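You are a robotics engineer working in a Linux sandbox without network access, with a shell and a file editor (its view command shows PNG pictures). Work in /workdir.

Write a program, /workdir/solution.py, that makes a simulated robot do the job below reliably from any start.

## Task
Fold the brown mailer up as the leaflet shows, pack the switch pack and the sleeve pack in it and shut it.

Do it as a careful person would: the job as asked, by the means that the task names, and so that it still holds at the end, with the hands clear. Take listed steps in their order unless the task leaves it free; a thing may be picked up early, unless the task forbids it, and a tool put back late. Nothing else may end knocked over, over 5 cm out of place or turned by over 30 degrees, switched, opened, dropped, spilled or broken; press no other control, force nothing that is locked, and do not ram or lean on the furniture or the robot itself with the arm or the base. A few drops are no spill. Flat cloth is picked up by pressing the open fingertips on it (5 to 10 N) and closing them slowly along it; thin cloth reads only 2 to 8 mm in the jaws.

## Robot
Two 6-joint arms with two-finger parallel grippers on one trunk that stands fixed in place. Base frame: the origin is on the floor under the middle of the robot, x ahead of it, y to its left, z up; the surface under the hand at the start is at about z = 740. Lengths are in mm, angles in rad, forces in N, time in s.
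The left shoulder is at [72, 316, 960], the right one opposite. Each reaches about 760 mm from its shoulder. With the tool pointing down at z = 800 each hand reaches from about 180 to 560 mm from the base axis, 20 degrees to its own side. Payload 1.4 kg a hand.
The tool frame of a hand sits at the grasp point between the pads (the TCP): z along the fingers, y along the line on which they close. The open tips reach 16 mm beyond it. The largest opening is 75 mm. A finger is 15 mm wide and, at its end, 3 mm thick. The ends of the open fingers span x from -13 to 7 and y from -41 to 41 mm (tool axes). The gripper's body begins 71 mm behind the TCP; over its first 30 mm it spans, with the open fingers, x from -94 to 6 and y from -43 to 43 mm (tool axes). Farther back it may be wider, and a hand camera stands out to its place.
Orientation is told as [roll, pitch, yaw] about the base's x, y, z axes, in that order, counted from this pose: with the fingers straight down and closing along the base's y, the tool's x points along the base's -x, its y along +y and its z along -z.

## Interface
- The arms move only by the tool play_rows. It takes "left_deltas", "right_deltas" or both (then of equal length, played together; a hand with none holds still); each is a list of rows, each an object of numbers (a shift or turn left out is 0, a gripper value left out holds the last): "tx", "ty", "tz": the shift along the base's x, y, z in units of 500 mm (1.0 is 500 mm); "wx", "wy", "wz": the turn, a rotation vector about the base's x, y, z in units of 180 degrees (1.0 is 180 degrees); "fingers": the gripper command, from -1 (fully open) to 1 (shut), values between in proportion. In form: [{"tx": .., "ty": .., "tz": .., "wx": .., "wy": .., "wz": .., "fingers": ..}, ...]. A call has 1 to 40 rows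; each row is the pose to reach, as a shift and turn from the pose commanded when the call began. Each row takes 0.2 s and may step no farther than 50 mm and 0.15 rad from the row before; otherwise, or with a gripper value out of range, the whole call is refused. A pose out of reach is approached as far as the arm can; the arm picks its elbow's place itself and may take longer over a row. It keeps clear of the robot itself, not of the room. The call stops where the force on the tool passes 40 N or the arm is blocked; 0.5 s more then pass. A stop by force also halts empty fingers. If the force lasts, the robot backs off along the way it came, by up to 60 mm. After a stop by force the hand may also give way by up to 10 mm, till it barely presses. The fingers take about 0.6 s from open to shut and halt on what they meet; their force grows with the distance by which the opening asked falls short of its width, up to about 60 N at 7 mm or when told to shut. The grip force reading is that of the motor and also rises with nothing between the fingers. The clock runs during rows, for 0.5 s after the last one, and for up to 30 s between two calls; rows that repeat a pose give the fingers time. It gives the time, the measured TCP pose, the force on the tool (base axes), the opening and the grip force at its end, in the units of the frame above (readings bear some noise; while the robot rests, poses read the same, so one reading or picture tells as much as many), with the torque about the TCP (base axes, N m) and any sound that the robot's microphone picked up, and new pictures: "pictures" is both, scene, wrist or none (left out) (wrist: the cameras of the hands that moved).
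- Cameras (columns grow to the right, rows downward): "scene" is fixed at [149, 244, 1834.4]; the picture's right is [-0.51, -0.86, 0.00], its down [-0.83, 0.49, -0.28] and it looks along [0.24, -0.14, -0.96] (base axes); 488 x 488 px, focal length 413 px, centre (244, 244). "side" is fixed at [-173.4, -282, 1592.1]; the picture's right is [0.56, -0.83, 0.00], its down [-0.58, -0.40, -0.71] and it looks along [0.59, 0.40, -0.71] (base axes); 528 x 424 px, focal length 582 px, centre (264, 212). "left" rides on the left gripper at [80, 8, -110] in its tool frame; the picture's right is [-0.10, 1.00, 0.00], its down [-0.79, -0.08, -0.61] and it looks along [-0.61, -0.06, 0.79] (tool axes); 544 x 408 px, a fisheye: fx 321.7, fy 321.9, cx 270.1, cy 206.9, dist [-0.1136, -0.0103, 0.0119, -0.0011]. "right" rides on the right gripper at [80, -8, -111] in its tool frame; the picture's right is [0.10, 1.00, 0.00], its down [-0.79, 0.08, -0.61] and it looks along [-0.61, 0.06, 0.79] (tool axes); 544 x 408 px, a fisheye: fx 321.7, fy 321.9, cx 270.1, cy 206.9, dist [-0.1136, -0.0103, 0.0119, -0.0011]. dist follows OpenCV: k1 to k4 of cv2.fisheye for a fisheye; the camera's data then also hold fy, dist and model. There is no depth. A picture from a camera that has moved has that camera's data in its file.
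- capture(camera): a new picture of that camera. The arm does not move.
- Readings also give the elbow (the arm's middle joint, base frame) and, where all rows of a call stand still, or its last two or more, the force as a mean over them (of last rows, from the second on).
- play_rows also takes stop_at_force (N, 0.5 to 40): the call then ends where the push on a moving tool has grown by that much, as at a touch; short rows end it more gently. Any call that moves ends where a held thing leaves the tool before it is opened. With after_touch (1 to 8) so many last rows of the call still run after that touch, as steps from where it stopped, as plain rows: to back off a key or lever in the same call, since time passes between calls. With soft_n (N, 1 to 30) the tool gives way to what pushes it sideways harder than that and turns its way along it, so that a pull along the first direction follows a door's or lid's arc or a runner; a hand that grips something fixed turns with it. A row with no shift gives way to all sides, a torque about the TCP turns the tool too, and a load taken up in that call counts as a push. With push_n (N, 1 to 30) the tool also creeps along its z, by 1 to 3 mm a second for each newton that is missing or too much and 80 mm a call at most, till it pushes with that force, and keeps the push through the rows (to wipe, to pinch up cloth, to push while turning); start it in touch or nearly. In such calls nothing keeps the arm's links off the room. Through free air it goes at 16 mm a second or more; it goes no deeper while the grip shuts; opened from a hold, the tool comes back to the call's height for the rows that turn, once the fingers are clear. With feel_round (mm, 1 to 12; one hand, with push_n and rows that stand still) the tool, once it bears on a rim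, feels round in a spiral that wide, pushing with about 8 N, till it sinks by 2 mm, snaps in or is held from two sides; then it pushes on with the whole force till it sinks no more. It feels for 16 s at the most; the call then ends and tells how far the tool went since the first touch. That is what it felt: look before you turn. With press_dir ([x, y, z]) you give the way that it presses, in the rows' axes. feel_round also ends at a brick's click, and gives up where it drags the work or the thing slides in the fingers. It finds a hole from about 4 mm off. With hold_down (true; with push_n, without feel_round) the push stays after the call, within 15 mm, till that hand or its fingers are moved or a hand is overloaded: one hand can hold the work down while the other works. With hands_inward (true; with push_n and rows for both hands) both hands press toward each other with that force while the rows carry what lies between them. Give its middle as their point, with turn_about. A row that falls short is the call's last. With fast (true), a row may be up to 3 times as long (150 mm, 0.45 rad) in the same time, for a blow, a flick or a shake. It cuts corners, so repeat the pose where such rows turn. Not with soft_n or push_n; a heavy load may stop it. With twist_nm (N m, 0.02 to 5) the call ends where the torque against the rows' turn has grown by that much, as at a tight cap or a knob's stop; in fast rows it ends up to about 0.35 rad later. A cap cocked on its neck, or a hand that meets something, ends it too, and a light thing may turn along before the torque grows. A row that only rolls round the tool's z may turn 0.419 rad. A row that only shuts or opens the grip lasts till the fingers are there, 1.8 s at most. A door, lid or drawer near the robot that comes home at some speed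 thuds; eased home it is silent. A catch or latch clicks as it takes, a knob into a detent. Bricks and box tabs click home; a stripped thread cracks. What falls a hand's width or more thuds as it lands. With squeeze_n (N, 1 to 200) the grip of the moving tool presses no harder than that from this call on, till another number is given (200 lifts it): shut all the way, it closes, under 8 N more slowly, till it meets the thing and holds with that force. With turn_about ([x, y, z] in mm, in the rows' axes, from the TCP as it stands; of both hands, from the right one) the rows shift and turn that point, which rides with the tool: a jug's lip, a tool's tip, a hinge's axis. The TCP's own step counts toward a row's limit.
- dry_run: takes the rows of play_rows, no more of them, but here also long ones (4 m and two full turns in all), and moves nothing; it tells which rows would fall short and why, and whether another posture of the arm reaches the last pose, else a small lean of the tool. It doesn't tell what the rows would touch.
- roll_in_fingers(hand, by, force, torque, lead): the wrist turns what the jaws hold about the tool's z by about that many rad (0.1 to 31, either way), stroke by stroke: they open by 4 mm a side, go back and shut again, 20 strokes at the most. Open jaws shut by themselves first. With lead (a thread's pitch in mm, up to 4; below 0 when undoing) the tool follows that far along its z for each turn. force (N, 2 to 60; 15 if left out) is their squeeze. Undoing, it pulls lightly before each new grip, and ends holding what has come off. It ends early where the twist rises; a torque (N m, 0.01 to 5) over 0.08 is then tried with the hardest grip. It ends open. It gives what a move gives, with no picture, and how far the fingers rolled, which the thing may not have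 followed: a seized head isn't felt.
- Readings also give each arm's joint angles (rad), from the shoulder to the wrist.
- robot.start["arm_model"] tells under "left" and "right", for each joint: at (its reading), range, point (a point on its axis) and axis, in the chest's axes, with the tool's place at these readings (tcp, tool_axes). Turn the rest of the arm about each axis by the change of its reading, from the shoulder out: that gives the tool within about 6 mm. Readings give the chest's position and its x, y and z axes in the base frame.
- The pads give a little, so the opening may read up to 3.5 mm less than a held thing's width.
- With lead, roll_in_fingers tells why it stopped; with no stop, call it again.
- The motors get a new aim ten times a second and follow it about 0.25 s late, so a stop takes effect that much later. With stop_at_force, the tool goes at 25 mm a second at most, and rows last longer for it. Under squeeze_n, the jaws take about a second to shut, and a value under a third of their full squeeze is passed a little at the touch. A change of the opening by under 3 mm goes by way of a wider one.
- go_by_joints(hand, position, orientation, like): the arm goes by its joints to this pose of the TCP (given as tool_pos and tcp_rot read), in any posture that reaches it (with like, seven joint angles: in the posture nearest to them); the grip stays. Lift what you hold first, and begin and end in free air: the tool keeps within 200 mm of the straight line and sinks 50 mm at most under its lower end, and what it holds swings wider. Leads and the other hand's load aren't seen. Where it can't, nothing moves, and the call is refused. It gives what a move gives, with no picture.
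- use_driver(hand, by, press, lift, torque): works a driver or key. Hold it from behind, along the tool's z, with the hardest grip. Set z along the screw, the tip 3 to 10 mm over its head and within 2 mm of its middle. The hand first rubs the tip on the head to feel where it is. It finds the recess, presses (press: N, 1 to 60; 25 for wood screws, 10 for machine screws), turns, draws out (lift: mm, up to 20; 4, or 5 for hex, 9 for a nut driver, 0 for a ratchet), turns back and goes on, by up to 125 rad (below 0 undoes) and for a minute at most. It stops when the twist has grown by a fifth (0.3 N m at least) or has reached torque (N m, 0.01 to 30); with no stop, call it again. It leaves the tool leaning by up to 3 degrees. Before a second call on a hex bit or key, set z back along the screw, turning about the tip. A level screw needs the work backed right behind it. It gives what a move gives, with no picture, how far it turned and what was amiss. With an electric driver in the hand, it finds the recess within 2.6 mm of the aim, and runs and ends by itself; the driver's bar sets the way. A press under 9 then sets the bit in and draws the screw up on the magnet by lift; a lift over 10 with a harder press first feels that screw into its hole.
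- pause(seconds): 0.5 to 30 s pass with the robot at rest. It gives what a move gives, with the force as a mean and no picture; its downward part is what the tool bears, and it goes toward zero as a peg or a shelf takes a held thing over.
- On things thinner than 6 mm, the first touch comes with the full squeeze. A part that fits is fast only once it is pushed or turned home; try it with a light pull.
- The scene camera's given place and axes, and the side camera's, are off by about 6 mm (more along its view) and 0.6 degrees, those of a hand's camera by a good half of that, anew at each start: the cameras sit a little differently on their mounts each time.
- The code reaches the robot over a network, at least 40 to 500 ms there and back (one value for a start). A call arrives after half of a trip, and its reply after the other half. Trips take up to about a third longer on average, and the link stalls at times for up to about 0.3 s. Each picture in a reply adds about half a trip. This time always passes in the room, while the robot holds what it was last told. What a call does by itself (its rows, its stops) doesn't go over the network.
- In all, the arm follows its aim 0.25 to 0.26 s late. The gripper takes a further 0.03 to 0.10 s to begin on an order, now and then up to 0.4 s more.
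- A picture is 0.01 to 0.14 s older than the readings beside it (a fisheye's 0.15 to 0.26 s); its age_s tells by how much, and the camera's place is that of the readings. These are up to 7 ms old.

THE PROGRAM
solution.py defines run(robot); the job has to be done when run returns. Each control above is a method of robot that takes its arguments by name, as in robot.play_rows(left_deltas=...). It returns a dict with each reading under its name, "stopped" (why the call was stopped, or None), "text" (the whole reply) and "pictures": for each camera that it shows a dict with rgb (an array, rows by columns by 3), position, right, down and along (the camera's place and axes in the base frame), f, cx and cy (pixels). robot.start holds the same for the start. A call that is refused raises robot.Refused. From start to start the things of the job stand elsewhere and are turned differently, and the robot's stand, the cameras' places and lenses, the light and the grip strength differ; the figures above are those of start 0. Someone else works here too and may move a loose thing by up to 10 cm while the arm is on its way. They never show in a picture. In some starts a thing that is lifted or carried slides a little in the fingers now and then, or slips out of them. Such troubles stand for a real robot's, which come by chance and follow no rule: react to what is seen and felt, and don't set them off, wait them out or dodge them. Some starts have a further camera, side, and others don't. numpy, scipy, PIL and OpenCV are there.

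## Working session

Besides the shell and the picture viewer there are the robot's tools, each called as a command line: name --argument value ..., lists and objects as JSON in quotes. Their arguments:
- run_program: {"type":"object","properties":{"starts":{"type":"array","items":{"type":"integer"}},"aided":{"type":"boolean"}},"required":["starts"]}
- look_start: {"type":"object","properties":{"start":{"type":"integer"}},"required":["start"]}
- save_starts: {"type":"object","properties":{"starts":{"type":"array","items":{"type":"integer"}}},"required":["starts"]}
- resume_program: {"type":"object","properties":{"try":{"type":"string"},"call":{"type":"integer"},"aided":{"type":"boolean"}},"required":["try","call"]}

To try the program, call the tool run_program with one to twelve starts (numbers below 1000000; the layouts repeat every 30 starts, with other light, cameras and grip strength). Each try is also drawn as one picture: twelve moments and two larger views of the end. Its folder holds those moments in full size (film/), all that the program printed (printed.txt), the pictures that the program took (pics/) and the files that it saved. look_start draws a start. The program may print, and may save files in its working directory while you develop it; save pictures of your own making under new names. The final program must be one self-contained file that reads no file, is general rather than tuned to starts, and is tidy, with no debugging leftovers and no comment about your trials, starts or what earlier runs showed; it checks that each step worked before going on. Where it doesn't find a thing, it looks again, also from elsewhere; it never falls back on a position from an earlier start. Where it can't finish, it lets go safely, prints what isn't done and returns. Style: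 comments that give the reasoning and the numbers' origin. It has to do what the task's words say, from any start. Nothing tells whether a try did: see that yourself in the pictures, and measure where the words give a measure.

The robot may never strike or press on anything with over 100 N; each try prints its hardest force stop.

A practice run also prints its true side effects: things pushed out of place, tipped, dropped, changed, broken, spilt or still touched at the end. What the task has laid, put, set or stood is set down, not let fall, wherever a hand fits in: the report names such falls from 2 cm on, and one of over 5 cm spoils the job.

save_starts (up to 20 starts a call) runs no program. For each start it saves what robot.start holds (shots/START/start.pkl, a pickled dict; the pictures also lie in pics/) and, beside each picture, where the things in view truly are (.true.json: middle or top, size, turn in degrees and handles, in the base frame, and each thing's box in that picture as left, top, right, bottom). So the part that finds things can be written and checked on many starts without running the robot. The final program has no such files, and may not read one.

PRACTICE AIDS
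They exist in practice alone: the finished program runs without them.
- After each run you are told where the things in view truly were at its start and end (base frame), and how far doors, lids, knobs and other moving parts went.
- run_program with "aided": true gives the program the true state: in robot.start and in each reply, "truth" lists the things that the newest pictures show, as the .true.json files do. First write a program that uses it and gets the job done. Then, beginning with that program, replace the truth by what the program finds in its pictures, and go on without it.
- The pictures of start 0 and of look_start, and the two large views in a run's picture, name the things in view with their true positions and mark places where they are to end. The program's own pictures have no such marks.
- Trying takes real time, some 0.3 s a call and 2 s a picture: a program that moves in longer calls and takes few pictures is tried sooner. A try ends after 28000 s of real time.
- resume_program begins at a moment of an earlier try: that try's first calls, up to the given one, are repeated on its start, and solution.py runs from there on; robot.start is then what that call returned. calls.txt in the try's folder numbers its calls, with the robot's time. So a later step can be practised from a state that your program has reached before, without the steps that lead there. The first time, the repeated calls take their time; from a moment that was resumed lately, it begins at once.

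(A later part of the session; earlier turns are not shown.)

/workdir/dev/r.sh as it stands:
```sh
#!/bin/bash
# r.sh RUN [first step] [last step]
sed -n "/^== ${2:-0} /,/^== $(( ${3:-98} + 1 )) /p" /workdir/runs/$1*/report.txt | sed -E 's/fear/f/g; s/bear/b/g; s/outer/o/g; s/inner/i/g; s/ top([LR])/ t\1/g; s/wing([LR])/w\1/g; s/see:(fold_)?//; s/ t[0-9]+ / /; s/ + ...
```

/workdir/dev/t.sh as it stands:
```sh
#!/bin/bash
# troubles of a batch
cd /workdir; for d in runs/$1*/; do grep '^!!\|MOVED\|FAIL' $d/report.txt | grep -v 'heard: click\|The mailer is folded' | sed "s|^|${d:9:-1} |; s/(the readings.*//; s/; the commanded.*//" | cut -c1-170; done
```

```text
truly, at the end (base frame, mm): brown mailer middle [412.0, 4.0, 741.0], turned -92.0 degrees; scrap tray middle [455.0, -540.0, 754.0], turned -90.0 degrees; rusty switch middle [360.0, -650.0, 744.0], turned -85.0 degrees; brown mailer right wall top middle [410.0, -86.0, 803.0], turned to 83.8 degrees (shut 90.0, open 0.0); brown mailer left wall top middle [415.0, 94.0, 803.0], turned to 89.5 degrees (shut 90.0, open 0.0); switch lead middle [505.0, -637.0, 742.0]; brown mailer right front ear middle [376.0, -85.0, 772.0], turned to 89.5 degrees (shut 90.0, open 0.0); brown mailer left outer wall middle [415.0, 97.0, 772.0], turned to 89.5 degrees (shut 90.0, open 0.0); brown mailer right outer wall middle [409.0, -90.0, 772.0], turned to 89.6 degrees (shut 90.0, open 0.0); brown mailer right inner wall middle [410.0, -82.0, 773.0], turned to 95.5 degrees (shut 90.0, open 0.0); brown mailer left inner wall middle [415.0, 90.0, 773.0], turned to 89.8 degrees (shut 90.0, open 0.0); bright switch middle [500.0, -675.0, 744.0], turned -96.0 degrees; brown mailer front wall middle [354.0, 6.0, 772.0], turned to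 86.2 degrees (shut 90.0, open 0.0); brown mailer tuck flap middle [359.0, 6.0, 771.0], turned to 88.1 degrees (shut 90.0, open 0.0); brown mailer lid middle [413.0, 4.0, 800.0], turned to 91.3 degrees (shut 90.0, open 0.0)
truly, parts that move: brown mailer left lid wing turns from 90 (shut) to 0 (open) degrees: -0 at the start, -36.3 to 153.2 on the way, 91.6 at the end; brown mailer left front ear turns from 90 (shut) to 0 (open) degrees: -0 at the start, -24.6 to 158.7 on the way, 89.5 at the end; brown mailer front wall turns from 90 (shut) to 0 (open) degrees: -0 at the start, -0 to 147.9 on the way, 86.2 at the end; brown mailer left back ear turns from 90 (shut) to 0 (open) degrees: -0 at the start, -20.9 to 146.2 on the way, 89.5 at the end; brown mailer tuck flap turns from 90 (shut) to 0 (open) degrees: 0 at the start, -0.1 to 113.9 on the way, 88.1 at the end; brown mailer lid turns from 90 (shut) to 0 (open) degrees: 0 at the start, -21.9 to 91.3 on the way, 91.3 at the end; brown mailer left outer wall turns from 90 (shut) to 0 (open) degrees: -0 at the start, -0.1 to 90.4 on the way, 89.5 at the end; brown mailer left wall top turns from 90 (shut) to 0 (open) degrees: -0 at the start, -0.9 to 98 on the way, 89.5 at the end
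The mailer is folded, packed and shut.

start 70: the program ran to its end; ended at 1183 s after 525 calls; force stops 0; side effects: none; picture: runs/083_start70/film.png
truly, at the start (base frame, mm): brown mailer middle [368.0, 95.0, 742.0], turned -111.0 degrees; switch pack middle [349.0, -347.0, 749.0], turned 149.0 degrees; brown mailer inside top [372.0, 94.0, 743.0], turned -111.0 degrees; sleeve pack middle [510.0, 352.0, 748.0], turned -170.0 degrees; brown mailer right inner wall middle [298.0, -83.0, 742.0], turned to -0.0 degrees (shut 90.0, open 0.0); brown mailer right wall top middle [310.0, -52.0, 742.0], turned to -0.0 degrees (shut 90.0, open 0.0); brown mailer right outer wall middle [323.0, -20.0, 742.0], turned to -0.0 degrees (shut 90.0, open 0.0); brown mailer right front ear middle [246.0, 20.0, 742.0], turned to -0.0 degrees (shut 90.0, open 0.0); brown mailer right back ear middle [406.0, -43.0, 742.0], turned to -0.0 degrees (shut 90.0, open 0.0); brown mailer front wall middle [287.0, 127.0, 742.0], turned to -0.0 degrees (shut 90.0, open 0.0); brown mailer right lid wing middle [491.0, -65.0, 742.0], turned to -0.0 degrees (shut 90.0, open 0.0); brown mailer back wall middle [449.0, 64.0, 742.0], turned to -0.0 degrees (shut 90.0, open 0.0); brown mailer left front ear middle [330.0, 234.0, 742.0], turned to -0.0 degrees (shut 90.0, open 0.0); brown mailer left inner wall middle [438.0, 273.0, 742.0], turned to -0.0 degrees (shut 90.0, open 0.0); brown mailer lid middle [528.0, 32.0, 742.0], turned to 0.0 degrees (shut 90.0, open 0.0); brown mailer left wall top middle [426.0, 242.0, 742.0], turned to -0.0 degrees (shut 90.0, open 0.0)
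truly, at the end (base frame, mm): brown mailer middle [421.0, 7.0, 741.0], turned -94.0 degrees; scrap tray middle [455.0, -590.0, 754.0], turned -90.0 degrees; rusty switch middle [360.0, -700.0, 744.0], turned -85.0 degrees; brown mailer left wall top middle [428.0, 97.0, 803.0], turned to 88.6 degrees (shut 90.0, open 0.0); brown mailer left outer wall middle [428.0, 100.0, 772.0], turned to 89.5 degrees (shut 90.0, open 0.0); brown mailer right wall top middle [415.0, -83.0, 803.0], turned to 88.8 degrees (shut 90.0, open 0.0); brown mailer left inner wall middle [428.0, 93.0, 773.0], turned to 90.7 degrees (shut 90.0, open 0.0); brown mailer left lid wing middle [428.0, 88.0, 778.0], turned to 91.3 degrees (shut 90.0, open 0.0); brown mailer right outer wall middle [415.0, -86.0, 772.0], turned to 89.5 degrees (shut 90.0, open 0.0); brown mailer right inner wall middle [415.0, -79.0, 773.0], turned to 90.5 degrees (shut 90.0, open 0.0); brown mailer right lid wing middle [416.0, -74.0, 778.0], turned to 91.7 degrees (shut 90.0, open 0.0); switch lead middle [505.0, -687.0, 742.0]; bright switch middle [500.0, -725.0, 744.0], turned -96.0 degrees; brown mailer front wall middle [365.0, 11.0, 772.0], turned to 89.1 degrees (shut 90.0, open 0.0); brown mailer tuck flap middle [368.0, 11.0, 771.0], turned to 88.1 degrees (shut 90.0, open 0.0); brown mailer lid middle [422.0, 7.0, 800.0], turned to 91.4 degrees (shut 90.0, open 0.0)
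truly, parts that move: brown mailer right inner wall turns from 90 (shut) to 0 (open) degrees: -0 at the start, -1 to 110.5 on the way, 90.5 at the end; brown mailer right wall top turns from 90 (shut) to 0 (open) degrees: -0 at the start, -1.1 to 98.4 on the way, 88.8 at the end; brown mailer right outer wall turns from 90 (shut) to 0 (open) degrees: -0 at the start, -8 to 90.3 on the way, 89.5 at the end; brown mailer right front ear turns from 90 (shut) to 0 (open) degrees: -0 at the start, -28 to 150.5 on the way, 89.5 at the end; brown mailer right back ear turns from 90 (shut) to 0 (open) degrees: -0 at the start, -26.7 to 147.4 on the way, 89.5 at the end; brown mailer front wall turns from 90 (shut) to 0 (open) degrees: -0 at the start, -0 to 147.8 on the way, 89.1 at the end; brown mailer right lid wing turns from 90 (shut) to 0 (open) degrees: -0 at the start, -0 to 154.3 on the way, 91.7 at the end; brown mailer back wall turns from 90 (shut) to 0 (open) degrees: -0 at the start, -0.1 to 147.2 on the way, 91 at the end
The mailer is folded, packed and shut.

start 72: the program ran to its end; ended at 1228 s after 527 calls; force stops 0; side effects: none; picture: runs/083_start72/film.png
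truly, at the start (base frame, mm): brown mailer middle [356.0, 150.0, 742.0], turned -47.0 degrees; switch pack middle [352.0, -152.0, 749.0], turned -17.0 degrees; brown mailer inside top [359.0, 153.0, 743.0], turned -47.0 degrees; sleeve pack middle [304.0, 571.0, 748.0], turned -170.0 degrees; brown mailer left back ear middle [340.0, 293.0, 742.0], turned to -0.0 degrees (shut 90.0, open 0.0); brown mailer front wall middle [293.0, 91.0, 742.0], turned to -0.0 degrees (shut 90.0, open 0.0); brown mailer left wall top middle [248.0, 265.0, 742.0], turned to -0.0 degrees (shut 90.0, open 0.0); brown mailer left inner wall middle [225.0, 289.0, 742.0], turned to -0.0 degrees (shut 90.0, open 0.0); brown mailer right front ear middle [373.0, 8.0, 742.0], turned to -0.0 degrees (shut 90.0, open 0.0); brown mailer left outer wall middle [271.0, 240.0, 742.0], turned to -0.0 degrees (shut 90.0, open 0.0); brown mailer left lid wing middle [410.0, 345.0, 742.0], turned to -0.0 degrees (shut 90.0, open 0.0); brown mailer left front ear middle [215.0, 175.0, 742.0], turned to -0.0 degrees (shut 90.0, open 0.0); brown mailer right outer wall middle [442.0, 60.0, 742.0], turned to -0.0 degrees (shut 90.0, open 0.0); brown mailer back wall middle [420.0, 210.0, 742.0], turned to -0.0 degrees (shut 90.0, open 0.0); brown mailer right wall top middle [465.0, 36.0, 742.0], turned to -0.0 degrees (shut 90.0, open 0.0); brown mailer lid middle [482.0, 269.0, 742.0], turned to 0.0 degrees (shut 90.0, open 0.0)
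truly, at the end (base frame, mm): brown mailer middle [432.0, -2.0, 741.0], turned -101.0 degrees; scrap tray middle [405.0, -440.0, 754.0], turned -90.0 degrees; rusty switch middle [310.0, -550.0, 744.0], turned -85.0 degrees; switch lead middle [455.0, -537.0, 742.0]; bright switch middle [450.0, -575.0, 744.0], turned -96.0 degrees; brown mailer right wall top middle [415.0, -91.0, 803.0], turned to 87.8 degrees (shut 90.0, open 0.0); brown mailer left wall top middle [449.0, 86.0, 803.0], turned to 86.8 degrees (shut 90.0, open 0.0); brown mailer right front ear middle [382.0, -85.0, 772.0], turned to 89.5 degrees (shut 90.0, open 0.0); brown mailer right outer wall middle [414.0, -94.0, 772.0], turned to 89.5 degrees (shut 90.0, open 0.0); brown mailer left outer wall middle [449.0, 90.0, 772.0], turned to 89.5 degrees (shut 90.0, open 0.0); brown mailer right inner wall middle [415.0, -87.0, 773.0], turned to 91.6 degrees (shut 90.0, open 0.0); brown mailer left inner wall middle [448.0, 83.0, 773.0], turned to 92.5 degrees (shut 90.0, open 0.0); switch lead middle [596.0, -577.0, 742.0]; brown mailer front wall middle [375.0, 9.0, 772.0], turned to 87.2 degrees (shut 90.0, open 0.0); brown mailer tuck flap middle [379.0, 8.0, 771.0], turned to 88.1 degrees (shut 90.0, open 0.0); brown mailer lid middle [432.0, -2.0, 800.0], turned to 91.4 degrees (shut 90.0, open 0.0)
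truly, parts that move: brown mailer left back ear turns from 90 (shut) to 0 (open) degrees: -0 at the start, -20.9 to 142.8 on the way, 89.5 at the end; brown mailer front wall turns from 90 (shut) to 0 (open) degrees: -0 at the start, -0 to 147.7 on the way, 87.2 at the end; brown mailer left wall top turns from 90 (shut) to 0 (open) degrees: -0 at the start, -0.8 to 98.4 on the way, 86.8 at the end; brown mailer left inner wall turns from 90 (shut) to 0 (open) degrees: -0 at the start, -0 to 108 on the way, 92.5 at the end; brown mailer right front ear turns from 90 (shut) to 0 (open) degrees: -0 at the start, -27.9 to 150.3 on the way, 89.5 at the end; brown mailer left outer wall turns from 90 (shut) to 0 (open) degrees: -0 at the start, -0.9 to 90.2 on the way, 89.5 at the end; brown mailer left lid wing turns from 90 (shut) to 0 (open) degrees: -0 at the start, -37.2 to 154 on the way, 91.2 at the end; brown mailer left front ear turns from 90 (shut) to 0 (open) degrees: -0 at the start, -24 to 158.6 on the way, 89.5 at the end
The mailer is folded, packed and shut.

start 74: the program ran to its end; ended at 1166 s after 488 calls; force stops 0; side effects: none; picture: runs/083_start74/film.png
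truly, at the start (base frame, mm): brown mailer middle [363.0, -32.0, 742.0], turned -120.0 degrees; switch pack middle [531.0, -328.0, 749.0], turned 23.0 degrees; brown mailer inside top [366.0, -34.0, 743.0], turned -120.0 degrees; sleeve pack middle [558.0, 260.0, 748.0], turned 81.0 degrees; brown mailer right outer wall middle [300.0, -139.0, 742.0], turned to -0.0 degrees (shut 90.0, open 0.0); brown mailer right wall top middle [283.0, -168.0, 742.0], turned to -0.0 degrees (shut 90.0, open 0.0); brown mailer right inner wall middle [266.0, -197.0, 742.0], turned to -0.0 degrees (shut 90.0, open 0.0); brown mailer right front ear middle [231.0, -88.0, 742.0], turned to -0.0 degrees (shut 90.0, open 0.0); brown mailer right back ear middle [379.0, -175.0, 742.0], turned to -0.0 degrees (shut 90.0, open 0.0); brown mailer front wall middle [288.0, 12.0, 742.0], turned to -0.0 degrees (shut 90.0, open 0.0); brown mailer back wall middle [438.0, -76.0, 742.0], turned to -0.0 degrees (shut 90.0, open 0.0); brown mailer right lid wing middle [459.0, -210.0, 742.0], turned to -0.0 degrees (shut 90.0, open 0.0); brown mailer lid middle [512.0, -119.0, 742.0], turned to -0.0 degrees (shut 90.0, open 0.0); brown mailer left outer wall middle [426.0, 75.0, 742.0], turned to 0.0 degrees (shut 90.0, open 0.0); brown mailer left front ear middle [347.0, 110.0, 742.0], turned to -0.0 degrees (shut 90.0, open 0.0); brown mailer left back ear middle [495.0, 24.0, 742.0], turned to -0.0 degrees (shut 90.0, open 0.0)
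truly, at the end (base frame, mm): brown mailer middle [430.0, 3.0, 741.0], turned -99.0 degrees; scrap tray middle [455.0, -540.0, 754.0], turned -90.0 degrees; rusty switch middle [360.0, -650.0, 744.0], turned -85.0 degrees; switch lead middle [505.0, -637.0, 742.0]; brown mailer left wall top middle [444.0, 92.0, 803.0], turned to 89.6 degrees (shut 90.0, open 0.0); brown mailer right wall top middle [417.0, -86.0, 803.0], turned to 89.2 degrees (shut 90.0, open 0.0); brown mailer left outer wall middle [444.0, 96.0, 772.0], turned to 89.5 degrees (shut 90.0, open 0.0); brown mailer right outer wall middle [416.0, -89.0, 772.0], turned to 89.5 degrees (shut 90.0, open 0.0); brown mailer left inner wall middle [443.0, 89.0, 773.0], turned to 89.7 degrees (shut 90.0, open 0.0); bright switch middle [500.0, -675.0, 744.0], turned -96.0 degrees; brown mailer right inner wall middle [417.0, -82.0, 773.0], turned to 90.1 degrees (shut 90.0, open 0.0); brown mailer right lid wing middle [419.0, -77.0, 778.0], turned to 91.3 degrees (shut 90.0, open 0.0); brown mailer front wall middle [374.0, 12.0, 772.0], turned to 89.1 degrees (shut 90.0, open 0.0); brown mailer tuck flap middle [377.0, 11.0, 771.0], turned to 88.2 degrees (shut 90.0, open 0.0); brown mailer lid middle [431.0, 3.0, 800.0], turned to 91.4 degrees (shut 90.0, open 0.0)
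truly, parts that move: brown mailer right outer wall turns from 90 (shut) to 0 (open) degrees: -0 at the start, -11.5 to 90.4 on the way, 89.5 at the end; brown mailer right wall top turns from 90 (shut) to 0 (open) degrees: -0 at the start, -1.1 to 98.2 on the way, 89.2 at the end; brown mailer right inner wall turns from 90 (shut) to 0 (open) degrees: -0 at the start, -0 to 110.8 on the way, 90.1 at the end; brown mailer right front ear turns from 90 (shut) to 0 (open) degrees: -0 at the start, -29.7 to 149.5 on the way, 89.5 at the end; brown mailer right back ear turns from 90 (shut) to 0 (open) degrees: -0 at the start, -27.4 to 147.1 on the way, 89.5 at the end; brown mailer front wall turns from 90 (shut) to 0 (open) degrees: -0 at the start, -0 to 148.2 on the way, 89.1 at the end; brown mailer back wall turns from 90 (shut) to 0 (open) degrees: -0 at the start, -0.1 to 147.4 on the way, 91 at the end; brown mailer right lid wing turns from 90 (shut) to 0 (open) degrees: -0 at the start, -0 to 152.9 on the way, 91.3 at the end
The mailer is folded, packed and shut.
```

```bash
cd /workdir; bash dev/t.sh 083; grep -H "see:drop" runs/083*/report.txt | sed 's|runs/083_||; s|/report.txt||; s/|.* \(s[wl](\)/\1/' | cut -c1-150
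```

```text
start60 !!    # 312 heard: thud
start60 !! pack the switch pack: DROPPED
start62 !! locate pick switch pack 298
start62 !! PACK SHIFT search switch pack (365,-400) (442,-382) 299
start62 !! pack the sleeve pack: DROPPED
start64 !!    # 298 heard: thud
start64 !! pack the switch pack: DROPPED
start64 !! locate carrier switch pack 310
start64 !! pack the switch pack: the left hand can't take the switch pack as it lies
start64 !! pack the switch pack: the left hand can't take the switch pack as it lies
start64 !! pack the switch pack: the left hand can't take the switch pack as it lies
start64 !! Not done: pack the switch pack; pack the sleeve pack; fold the tuck flap; fold the left wing; fold the right wing; crease the lid; shut the lid
start65 !! pack the sleeve pack: DROPPED
start65 !! shut the lid: the lid stays at 84 degrees and its flap at 91
start66 !!    # 310 heard: thud
start66 !! pack the switch pack: DROPPED
start67 !!    # 348 heard: thud
start67 !! pack the sleeve pack: DROPPED
start67 !! locate carrier sleeve pack 359
start67 !! pack the sleeve pack: the right hand can't take the sleeve pack as it lies
start67 !! pack the sleeve pack: the right hand can't take the sleeve pack as it lies
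start67 !! pack the sleeve pack: the right hand can't take the sleeve pack as it lies
start67 !! Not done: pack the sleeve pack; fold the tuck flap; fold the left wing; fold the right wing; crease the lid; shut the lid
start68 !!    # 287 heard: thud
start68 !! pack the switch pack: DROPPED
start68 !! locate carrier switch pack 299
start68 !! pack the switch pack: the right hand can't take the switch pack as it lies
start68 !! pack the switch pack: the right hand can't take the switch pack as it lies
start68 !! pack the switch pack: the right hand can't take the switch pack as it lies
start68 !! Not done: pack the switch pack; pack the sleeve pack; fold the tuck flap; fold the left wing; fold the right wing; crease the lid; shut the lid
start69 !!    # 322 heard: thud
start69 !! pack the sleeve pack: DROPPED
start69 !! locate carrier sleeve pack 333
start70 !!    # 306 heard: thud
start70 !! pack the switch pack: DROPPED
start70 !! locate carrier switch pack 318
start72 !!    # 361 heard: thud
start72 !! pack the sleeve pack: DROPPED
start72 !! locate carrier sleeve pack 372
start91 !!    # 68 stopped in row 21 (right hand): the force on the tool passed its limit at 40 N 
start91 !! pack the switch pack: the switch pack is not in the right hand
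start91 !! locate pick switch pack 357
start91 !! PACK SHIFT search switch pack (544,-308) (499,-238) 358
start60:314 t696 see:drop R (-9,-3,91) m(2,-3,-2) op65.8 sw(388,0,752),0
start62:343 t771 see:drop L (-14,0,94) m(-3,0,1) op57.2 sl(392,-10,769),0
start64:300 t791 see:drop R (16,42,372) m(0,1,0) op65.7 sw(414,66,783),35
start65:388 t952 see:drop L (4,21,319) m(-3,-2,2) op57.4 sl(386,6,769),0
start66:312 t843 see:drop R (9,76,189) m(-2,1,0) op65.9 sw(416,2,752),0
start67:350 t810 see:drop L (43,-23,348) m(-7,-4,-1) op57.0 sl(423,-58,797),147
start68:289 t763 see:drop R (90,-31,290) m(-2,-2,0) op65.7 sw(513,-22,749),180
start69:324 t759 see:drop L (95,19,288) m(-1,0,0) op57.4 sl(458,172,748),0
start70:308 t689 see:drop R (132,-29,276) m(-1,-1,-1) op65.8 sw(474,-102,749),0
start72:363 t812 see:drop L (151,56,245) m(0,-2,0) op56.9 sl(476,120,748),0
```

```bash
cd /workdir; bash dev/r.sh 083_start91 3 5 | cut -c1-150 | head -12;  bash dev/r.sh 083_start91 12 12 | cut -c1-150; bash dev/r.sh 083_start65 13 18 | grep "sl(\|shut_lid\|!!" | cut -c1-150; grep "^ 6[6-9]" runs/083_start91/joints.txt | sed 's/| mv.*| F/F/' | cut -c1-150; for d in runs/083*; do awk '/^ck/{t=substr($3,2); printf "%d ", t-p; p=t} END{print ""}' $d/report.txt; done
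```

```text
== 3 lay the switch pack aside
60 end 547,85,150 e(9,2,0) 
ck 61 t93
== 4 lay the sleeve pack aside
62 end 547,85,150 e(9,2,0)  sw(540,-311,749),0
ck 63 t94
== 5 fold the back wall
!!    # 68 stopped in row 21 (right hand): the force on the tool passed its limit at 40 N (the readings are from after the stop); the commanded pose i
72 drag 0.92 508,39,123 e(7,3,0) 
79 drag 0.91 459,7,96 e(6,4,0) 
86 drag 0.93 433,6,69 e(7,3,0) 
93 drag 0.93 411,21,44 e(6,4,1) 
== 12 pack the switch pack
331 slide 0.86 404,-1,-47 e(5,3,0) bL=90 fL=90 iL=87/94 iR=88/94 oL=90 tL=93/86 tR=92/86
336 pack 0.81 403,-0,-47 e(4,4,-0) iR=88/94 tL=92/86 tR=92/86
!! pack the switch pack: the switch pack is not in the right hand
350 recover 0.86 403,-0,-47 e(4,4,0) iL=87/94 iR=88/94 tL=92/86 tR=92/86 sw(494,-244,749),0
355 pack 0.81 403,-0,-47 e(4,4,-0) iL=87/94 iR=88/94 tL=92/86 tR=92/86
!! locate pick switch pack 357
!! PACK SHIFT search switch pack (544,-308) (499,-238) 358
377 pack 0.82 403,-0,-47 e(4,4,-0) iL=87/94 iR=88/94 tL=92/86 tR=92/86 sw(398,-1,752),0
ck 378 t829
== 13 pack the sleeve pack
388 drop L (4,21,319) m(-3,-2,2) op57.4 402,-1,48 e(-9,5,1)  sl(386,6,769),0
!! pack the sleeve pack: DROPPED
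529 shut_lid 0.78 435,-7,-7 e(-8,5,0) tuck=99/94
533 shut_lid 0.71 435,-7,-7 e(-8,5,0) lid=79/84 tuck=99/91
!! shut the lid: the lid stays at 84 degrees and its flap at 91
551 shut_lid 0.84 435,-7,-7 e(-8,6,0) lid=83 tuck=96/91
555 shut_lid 0.77 435,-7,-7 e(-8,6,0) tuck=96/91
!! The mailer is folded, packed and shut.
 66 r 24 F   0.00   0.00   0.00 | felt  -5.50  -2.80   0.30 | miss  -0.77  -0.33  -0.21 | q   0.47   1.19   0.81   0.65   1.59  -0.02
 68 l 25 F   0.00   0.00   0.00 | felt   0.20   1.10   1.20 | miss  23.77 -20.43 -55.79 | q   0.10   0.73   1.74   0.43   1.30  -0.76
 68 r 25 F   0.00   0.00   0.00 | felt   0.20   0.90   0.80 | miss  31.76  16.28 -51.51 | q   0.52   0.60   2.08  -0.04   1.61   0.01
 69 l  8 F   0.00   0.00   0.00 | felt  -0.90  -1.10  -1.00 | miss  -1.24  -0.39  -2.67 | q   0.05   0.58   1.74   0.64   1.30  -0.80
 69 r  8 F   0.00   0.00   0.00 | felt  -0.40  -1.10  -0.40 | miss  -2.53  -2.29  -2.92 | q   0.52   0.37   2.18   0.14   1.61   0.02
7 26 28 25 1 132 60 81 67 81 72 69 75 68 72 48 58 81 72 
12 28 30 26 24 110 61 66 83 71 72 67 73 73 75 48 59 53 74 
11 39 35 2 26 153 61 72 92 78 82 89 
12 42 42 27 25 197 69 85 75 90 84 77 74 78 80 54 63 90 135 
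11 35 44 31 3 146 85 95 94 80 77 79 96 77 82 56 67 86 91 
13 30 28 2 20 134 63 67 82 71 107 81 68 
11 35 39 2 30 123 59 87 92 77 82 75 
11 28 31 25 1 112 64 67 82 72 89 67 66 111 75 50 61 54 76 
11 25 32 1 24 117 60 65 79 69 94 68 141 62 71 49 58 75 72 
13 28 34 28 22 122 80 79 82 70 76 68 66 113 72 49 60 81 75 
11 29 32 2 32 145 63 67 83 71 75 71 68 67 74 49 61 79 77 
10 27 28 28 1 161 59 76 79 69 110 78 103 62 71 48 58 76 73 
```

```bash
cd /workdir; wc -l src/*.py; cat src/g_packs.py
```

```text
   171 src/a_kin.py
   111 src/b_model.py
   325 src/c_world.py
   132 src/c_x_things.py
   397 src/d_rig.py
   296 src/e_bench.py
    95 src/f_setup.py
   182 src/g_packs.py
   498 src/h_fold.py
  2207 total


class Packer(Setup):
    """Handling the two packs."""

    def locate(self, name):
        """Find a pack on the table: from above, then with the arms out of the way, then with the hands' cameras."""
        def search(camera):
            self.note_pack(name, find_pack(self.view(camera), name, (450, 0), 620))
            return self.packs[name] is not None
        if search("scene"):
            return
        self.stand_back(self.left, self.right)
        if search("scene"):
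            return
        for arm in self.arms.values():
            self.travel(arm, hand_at((330, arm.sign * 400, 960), aim(arm.sign * 15, 5)), 75)
            if search(arm.hand):
                return
        raise Trouble(f"the {name} is not to be seen")

    def grasps(self, arm, name, P, plain=False):
        """The tool poses, best first, that take a pack at P across its width with the tips 4 mm over the table.
        Only a plain one, upright at the middle, fits into the box."""
        height = PACKS[name][0][2]
        card = self.card()
        points = np.concatenate([[(0, 0, 0)], card[card[:, 2] > TABLE + 6],
                                 *(p for other, p in self.things.items() if other != name)])
        kinds = itertools.product((8, 0, 20, 30, 40, -12, -25), (0, 9, -9), (0, -30, 30))
        for lean, tilt, along in sorted(kinds, key=lambda k: abs(k[0] - 8) + 2 * abs(k[1]) + abs(k[2]) / 2)[:2 if plain else None]:
            poses = [P @ pose(turn(Z, flip)) @ hand_at((along, 0, 4 + abs(tilt) / 2 - height / 2), turn(X, tilt) @ aim(0, lean))
                     for flip in (0, 180)]
            for T in sorted(poses, key=lambda T: -arm.room(T)):
                if min(arm.room(T), arm.room(shifted(T, 45 * Z))) > 0.07 and arm.clearance(T, {75}, points, 0) > 4:
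                    yield T

    def grasp(self, arm, name, plain=False):
        return next(self.grasps(arm, name, self.packs[name], plain), None)

    def carrier(self, name):
        """The arm on the pack's side."""
        if self.packs[name] is None:
            self.locate(name)
        return self.left if self.packs[name][1, 3] > self.world["y"] else self.right

    def pick(self, arm, name, plain=False):
        """Hover over the pack till its own camera sees it where it was thought to be, then take it and lift it."""
        size = PACKS[name][0]
        self.release(arm)
        for _ in range(4):
            believed, T = self.packs[name], self.grasp(arm, name, plain)
            if T is None:
                raise Trouble(f"the {arm.hand} hand can't take the {name} as it lies")
            self.travel(arm, shifted(T, 45 * Z), 75)
            seen = find_pack(self.view(arm.hand), name, believed[:3, 3], 30)
            if seen is None:
                self.locate(name)
                continue
            self.note_pack(name, seen)
            if np.linalg.norm(seen[:3, 3] - believed[:3, 3]) < 12 and abs(seen[:3, 0] @ believed[:3, 0]) > 0.98:
                break
        else:
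            raise Trouble(f"the {name} is not where it seems to be")
        T = seen @ pose(turn(Z, 180 * (seen[:3, 0] @ believed[:3, 0] < 0))) @ inv(believed) @ T
        arm.task, arm.way_out = name, (75, T[2, :3] * 45)
        self.move(arm, shifted(T, 24 * Z), speed=60)
        self.settle(arm, within=3)
        self.move(arm, T, speed=50)
        # 15 N holds a pack many times over and doesn't crush it.
        self.move(arm, dict(open=0, rows=6), squeeze_n=15)
        self.check_grip(arm, name)
        self.note_pack(name, None)
        arm.load = inv(T) @ seen, size / 2
        self.move(arm, shifted(T, 25 * Z))

    @staticmethod
    def check_grip(arm, name):
        if abs(arm.opening - PACKS[name][0][1]) > 6:
            raise Trouble(f"the {name} is not in the {arm.hand} hand")

    def set_down(self, arm, name, T, out):
        """Lower the pack till it bears on something, open only a little, and rise by `out`."""
        self.move(arm, shifted(T, 12 * Z))
        self.settle(arm, within=2)
        self.move(arm, T, dict(force=-2 * Z), speed=40)
        self.check_grip(arm, name)
        arm.load, arm.way_out = None, (PACKS[name][0][1] + 8, T[:3, :3].T @ out)
        self.move(arm, dict(open=arm.way_out[0], force=-Z, rows=3), squeeze_n=200)
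        self.release(arm)

    def in_the_way(self, name, P):
        """By how much a pack at P is nearer than 315 mm to where the mailer is folded: the side flaps reach
        223 mm, and the fingers work beyond them."""
        middle = min(400, self.table.near / self.table.back[0] - 290), 10
        half = PACKS[name][0] / 2
        return 315 - np.linalg.norm(apply(P, lattice(-half, half, 30))[:, :2] - middle, axis=1).min()

    def parking(self, arm, name):
        """The tool pose that lays the carried pack aside, on the bare table, where a plain grasp can take it."""
        (seat, half), table = arm.load, self.table
        tree, here = cKDTree(np.concatenate([self.card(), *self.things.values()])), arm.goal @ seat
        places = [pose(turn(Z, yaw), (x, arm.sign * y, TABLE + half[2]))
                  for x in np.arange(table.edge + 60, 560, 25) for y in range(280, 480, 15) for yaw in range(0, 360, 20)]
        unseen = cKDTree(np.r_[[(0, 0, 0)], table.unseen])

        def cost(P):    # out of the way and in the scene camera's sight, with little carrying and turning
            return (4 * max(0, self.in_the_way(name, P) + 35) + 2 * max(0, 70 - unseen.query(P[:3, 3])[0])
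                    + np.linalg.norm(P[:3, 3] - here[:3, 3]) / 4 - 20 * P[:3, 0] @ here[:3, 0])
        for P in sorted(places, key=cost):
            points = apply(P, lattice(-half, half, 30))
            if (points[:, 0].min() > table.edge + 25 and table.ends[0] + 25 < points[:, 1].min()
                    and points[:, 1].max() < table.ends[1] - 25 and tree.query(points)[0].min() > 30
                    and min(arm.room(shifted(P, h * Z) @ inv(seat)) for h in (0, 45)) > 0.1
                    and arm.clearance(shifted(P, 9 * Z) @ inv(seat), {75}, tree.data, 0) > 4
                    and any(arm.room(T) > 0.2 for T in self.grasps(arm, name, P, True))):
                return P @ inv(seat)
        return shifted(arm.goal, -25 * Z)

    def lay_aside(self, name):
        """Move a pack that lies in the way of the folding, or where no plain grasp can take it."""
        arm = self.carrier(name)
        if self.grasp(arm, name, True) is not None and (self.latched or self.in_the_way(name, self.packs[name]) < 0):
            return
        try:
            self.pick(arm, name)
            T, seat = self.parking(arm, name), arm.load[0]
            self.travel(arm, shifted(T, 25 * Z))
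            self.set_down(arm, name, T, 45 * Z)
        finally:
            arm.load = None
        self.note_pack(name, T @ seat)
        self.rest(arm)

    def mind_packs(self):
        """Look from above whether someone has shifted a pack that is waiting, and keep it out of the way."""
        waiting = {name: P for name, P in self.packs.items() if P is not None}
        view = self.view("scene") if waiting else None
        for name, P in waiting.items():
            seen = find_pack(view, name, P[:3, 3], 130)
            if seen is not None and np.linalg.norm(seen[:3, 3] - P[:3, 3]) > 35:
                self.note_pack(name, seen)
                self.lay_aside(name)

    def box_pose(self, arm, level, lean=8):
        return self.put((-1, 0, level + 5), aim(-arm.sign * 90, lean))

    def packed(self, name, level, *cameras):
        """Whether one of these cameras sees the pack lying within the box's walls."""
        half, B = PACKS[name][0] / 2, self.bench()
        found = (find_pack(self.view(camera), name, B[:3, 3], 45, TABLE + level) for camera in cameras)
        return any(P is not None and (abs(apply(inv(B) @ P, lattice(-half, half))[:, :2]) < (60, 88)).all() for P in found)

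    def pack(self, name, level):
        """Lay a pack into the box, on this level. The box is first turned by 48 degrees towards the carrying arm,
        so that the wrist clears the open lid."""
        if self.packs[name] is None:    # it has left the fingers, and not been seen since
            self.stand_back(self.left, self.right)
            if self.packed(name, level, "scene"):
                return
        self.lay_aside(name)
        arm = self.carrier(name)
        holder, above = self.other(arm), (88 - level) * Z
        self.bring((400, 0, arm.sign * 48), self.side_hold(holder)
                   + poses_of(arm, [shifted(self.box_pose(arm, level), k * above) for k in (0, 1)]), by=holder)
        self.rest(holder)
        self.watch(arm)
        self.see(3, cameras=("scene", arm.hand))
        try:
            self.pick(arm, name, True)
            lean = deg(np.arcsin(np.hypot(*arm.goal[:2, 2])))
            for _ in range(3):
                self.travel(arm, shifted(self.box_pose(arm, level, lean), above + self.along(-10, 0, 0)))
                if not self.track():
                    break
            self.check_grip(arm, name)
            self.set_down(arm, name, self.box_pose(arm, level, lean), above + self.along(-8, 0, 0))
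        finally:
            arm.load = None
        if not self.packed(name, level, arm.hand, "scene"):
            raise Trouble(f"the {name} is not to be seen in the box")
        self.watch(arm)
        self.see(3, cameras=("scene", arm.hand))
```

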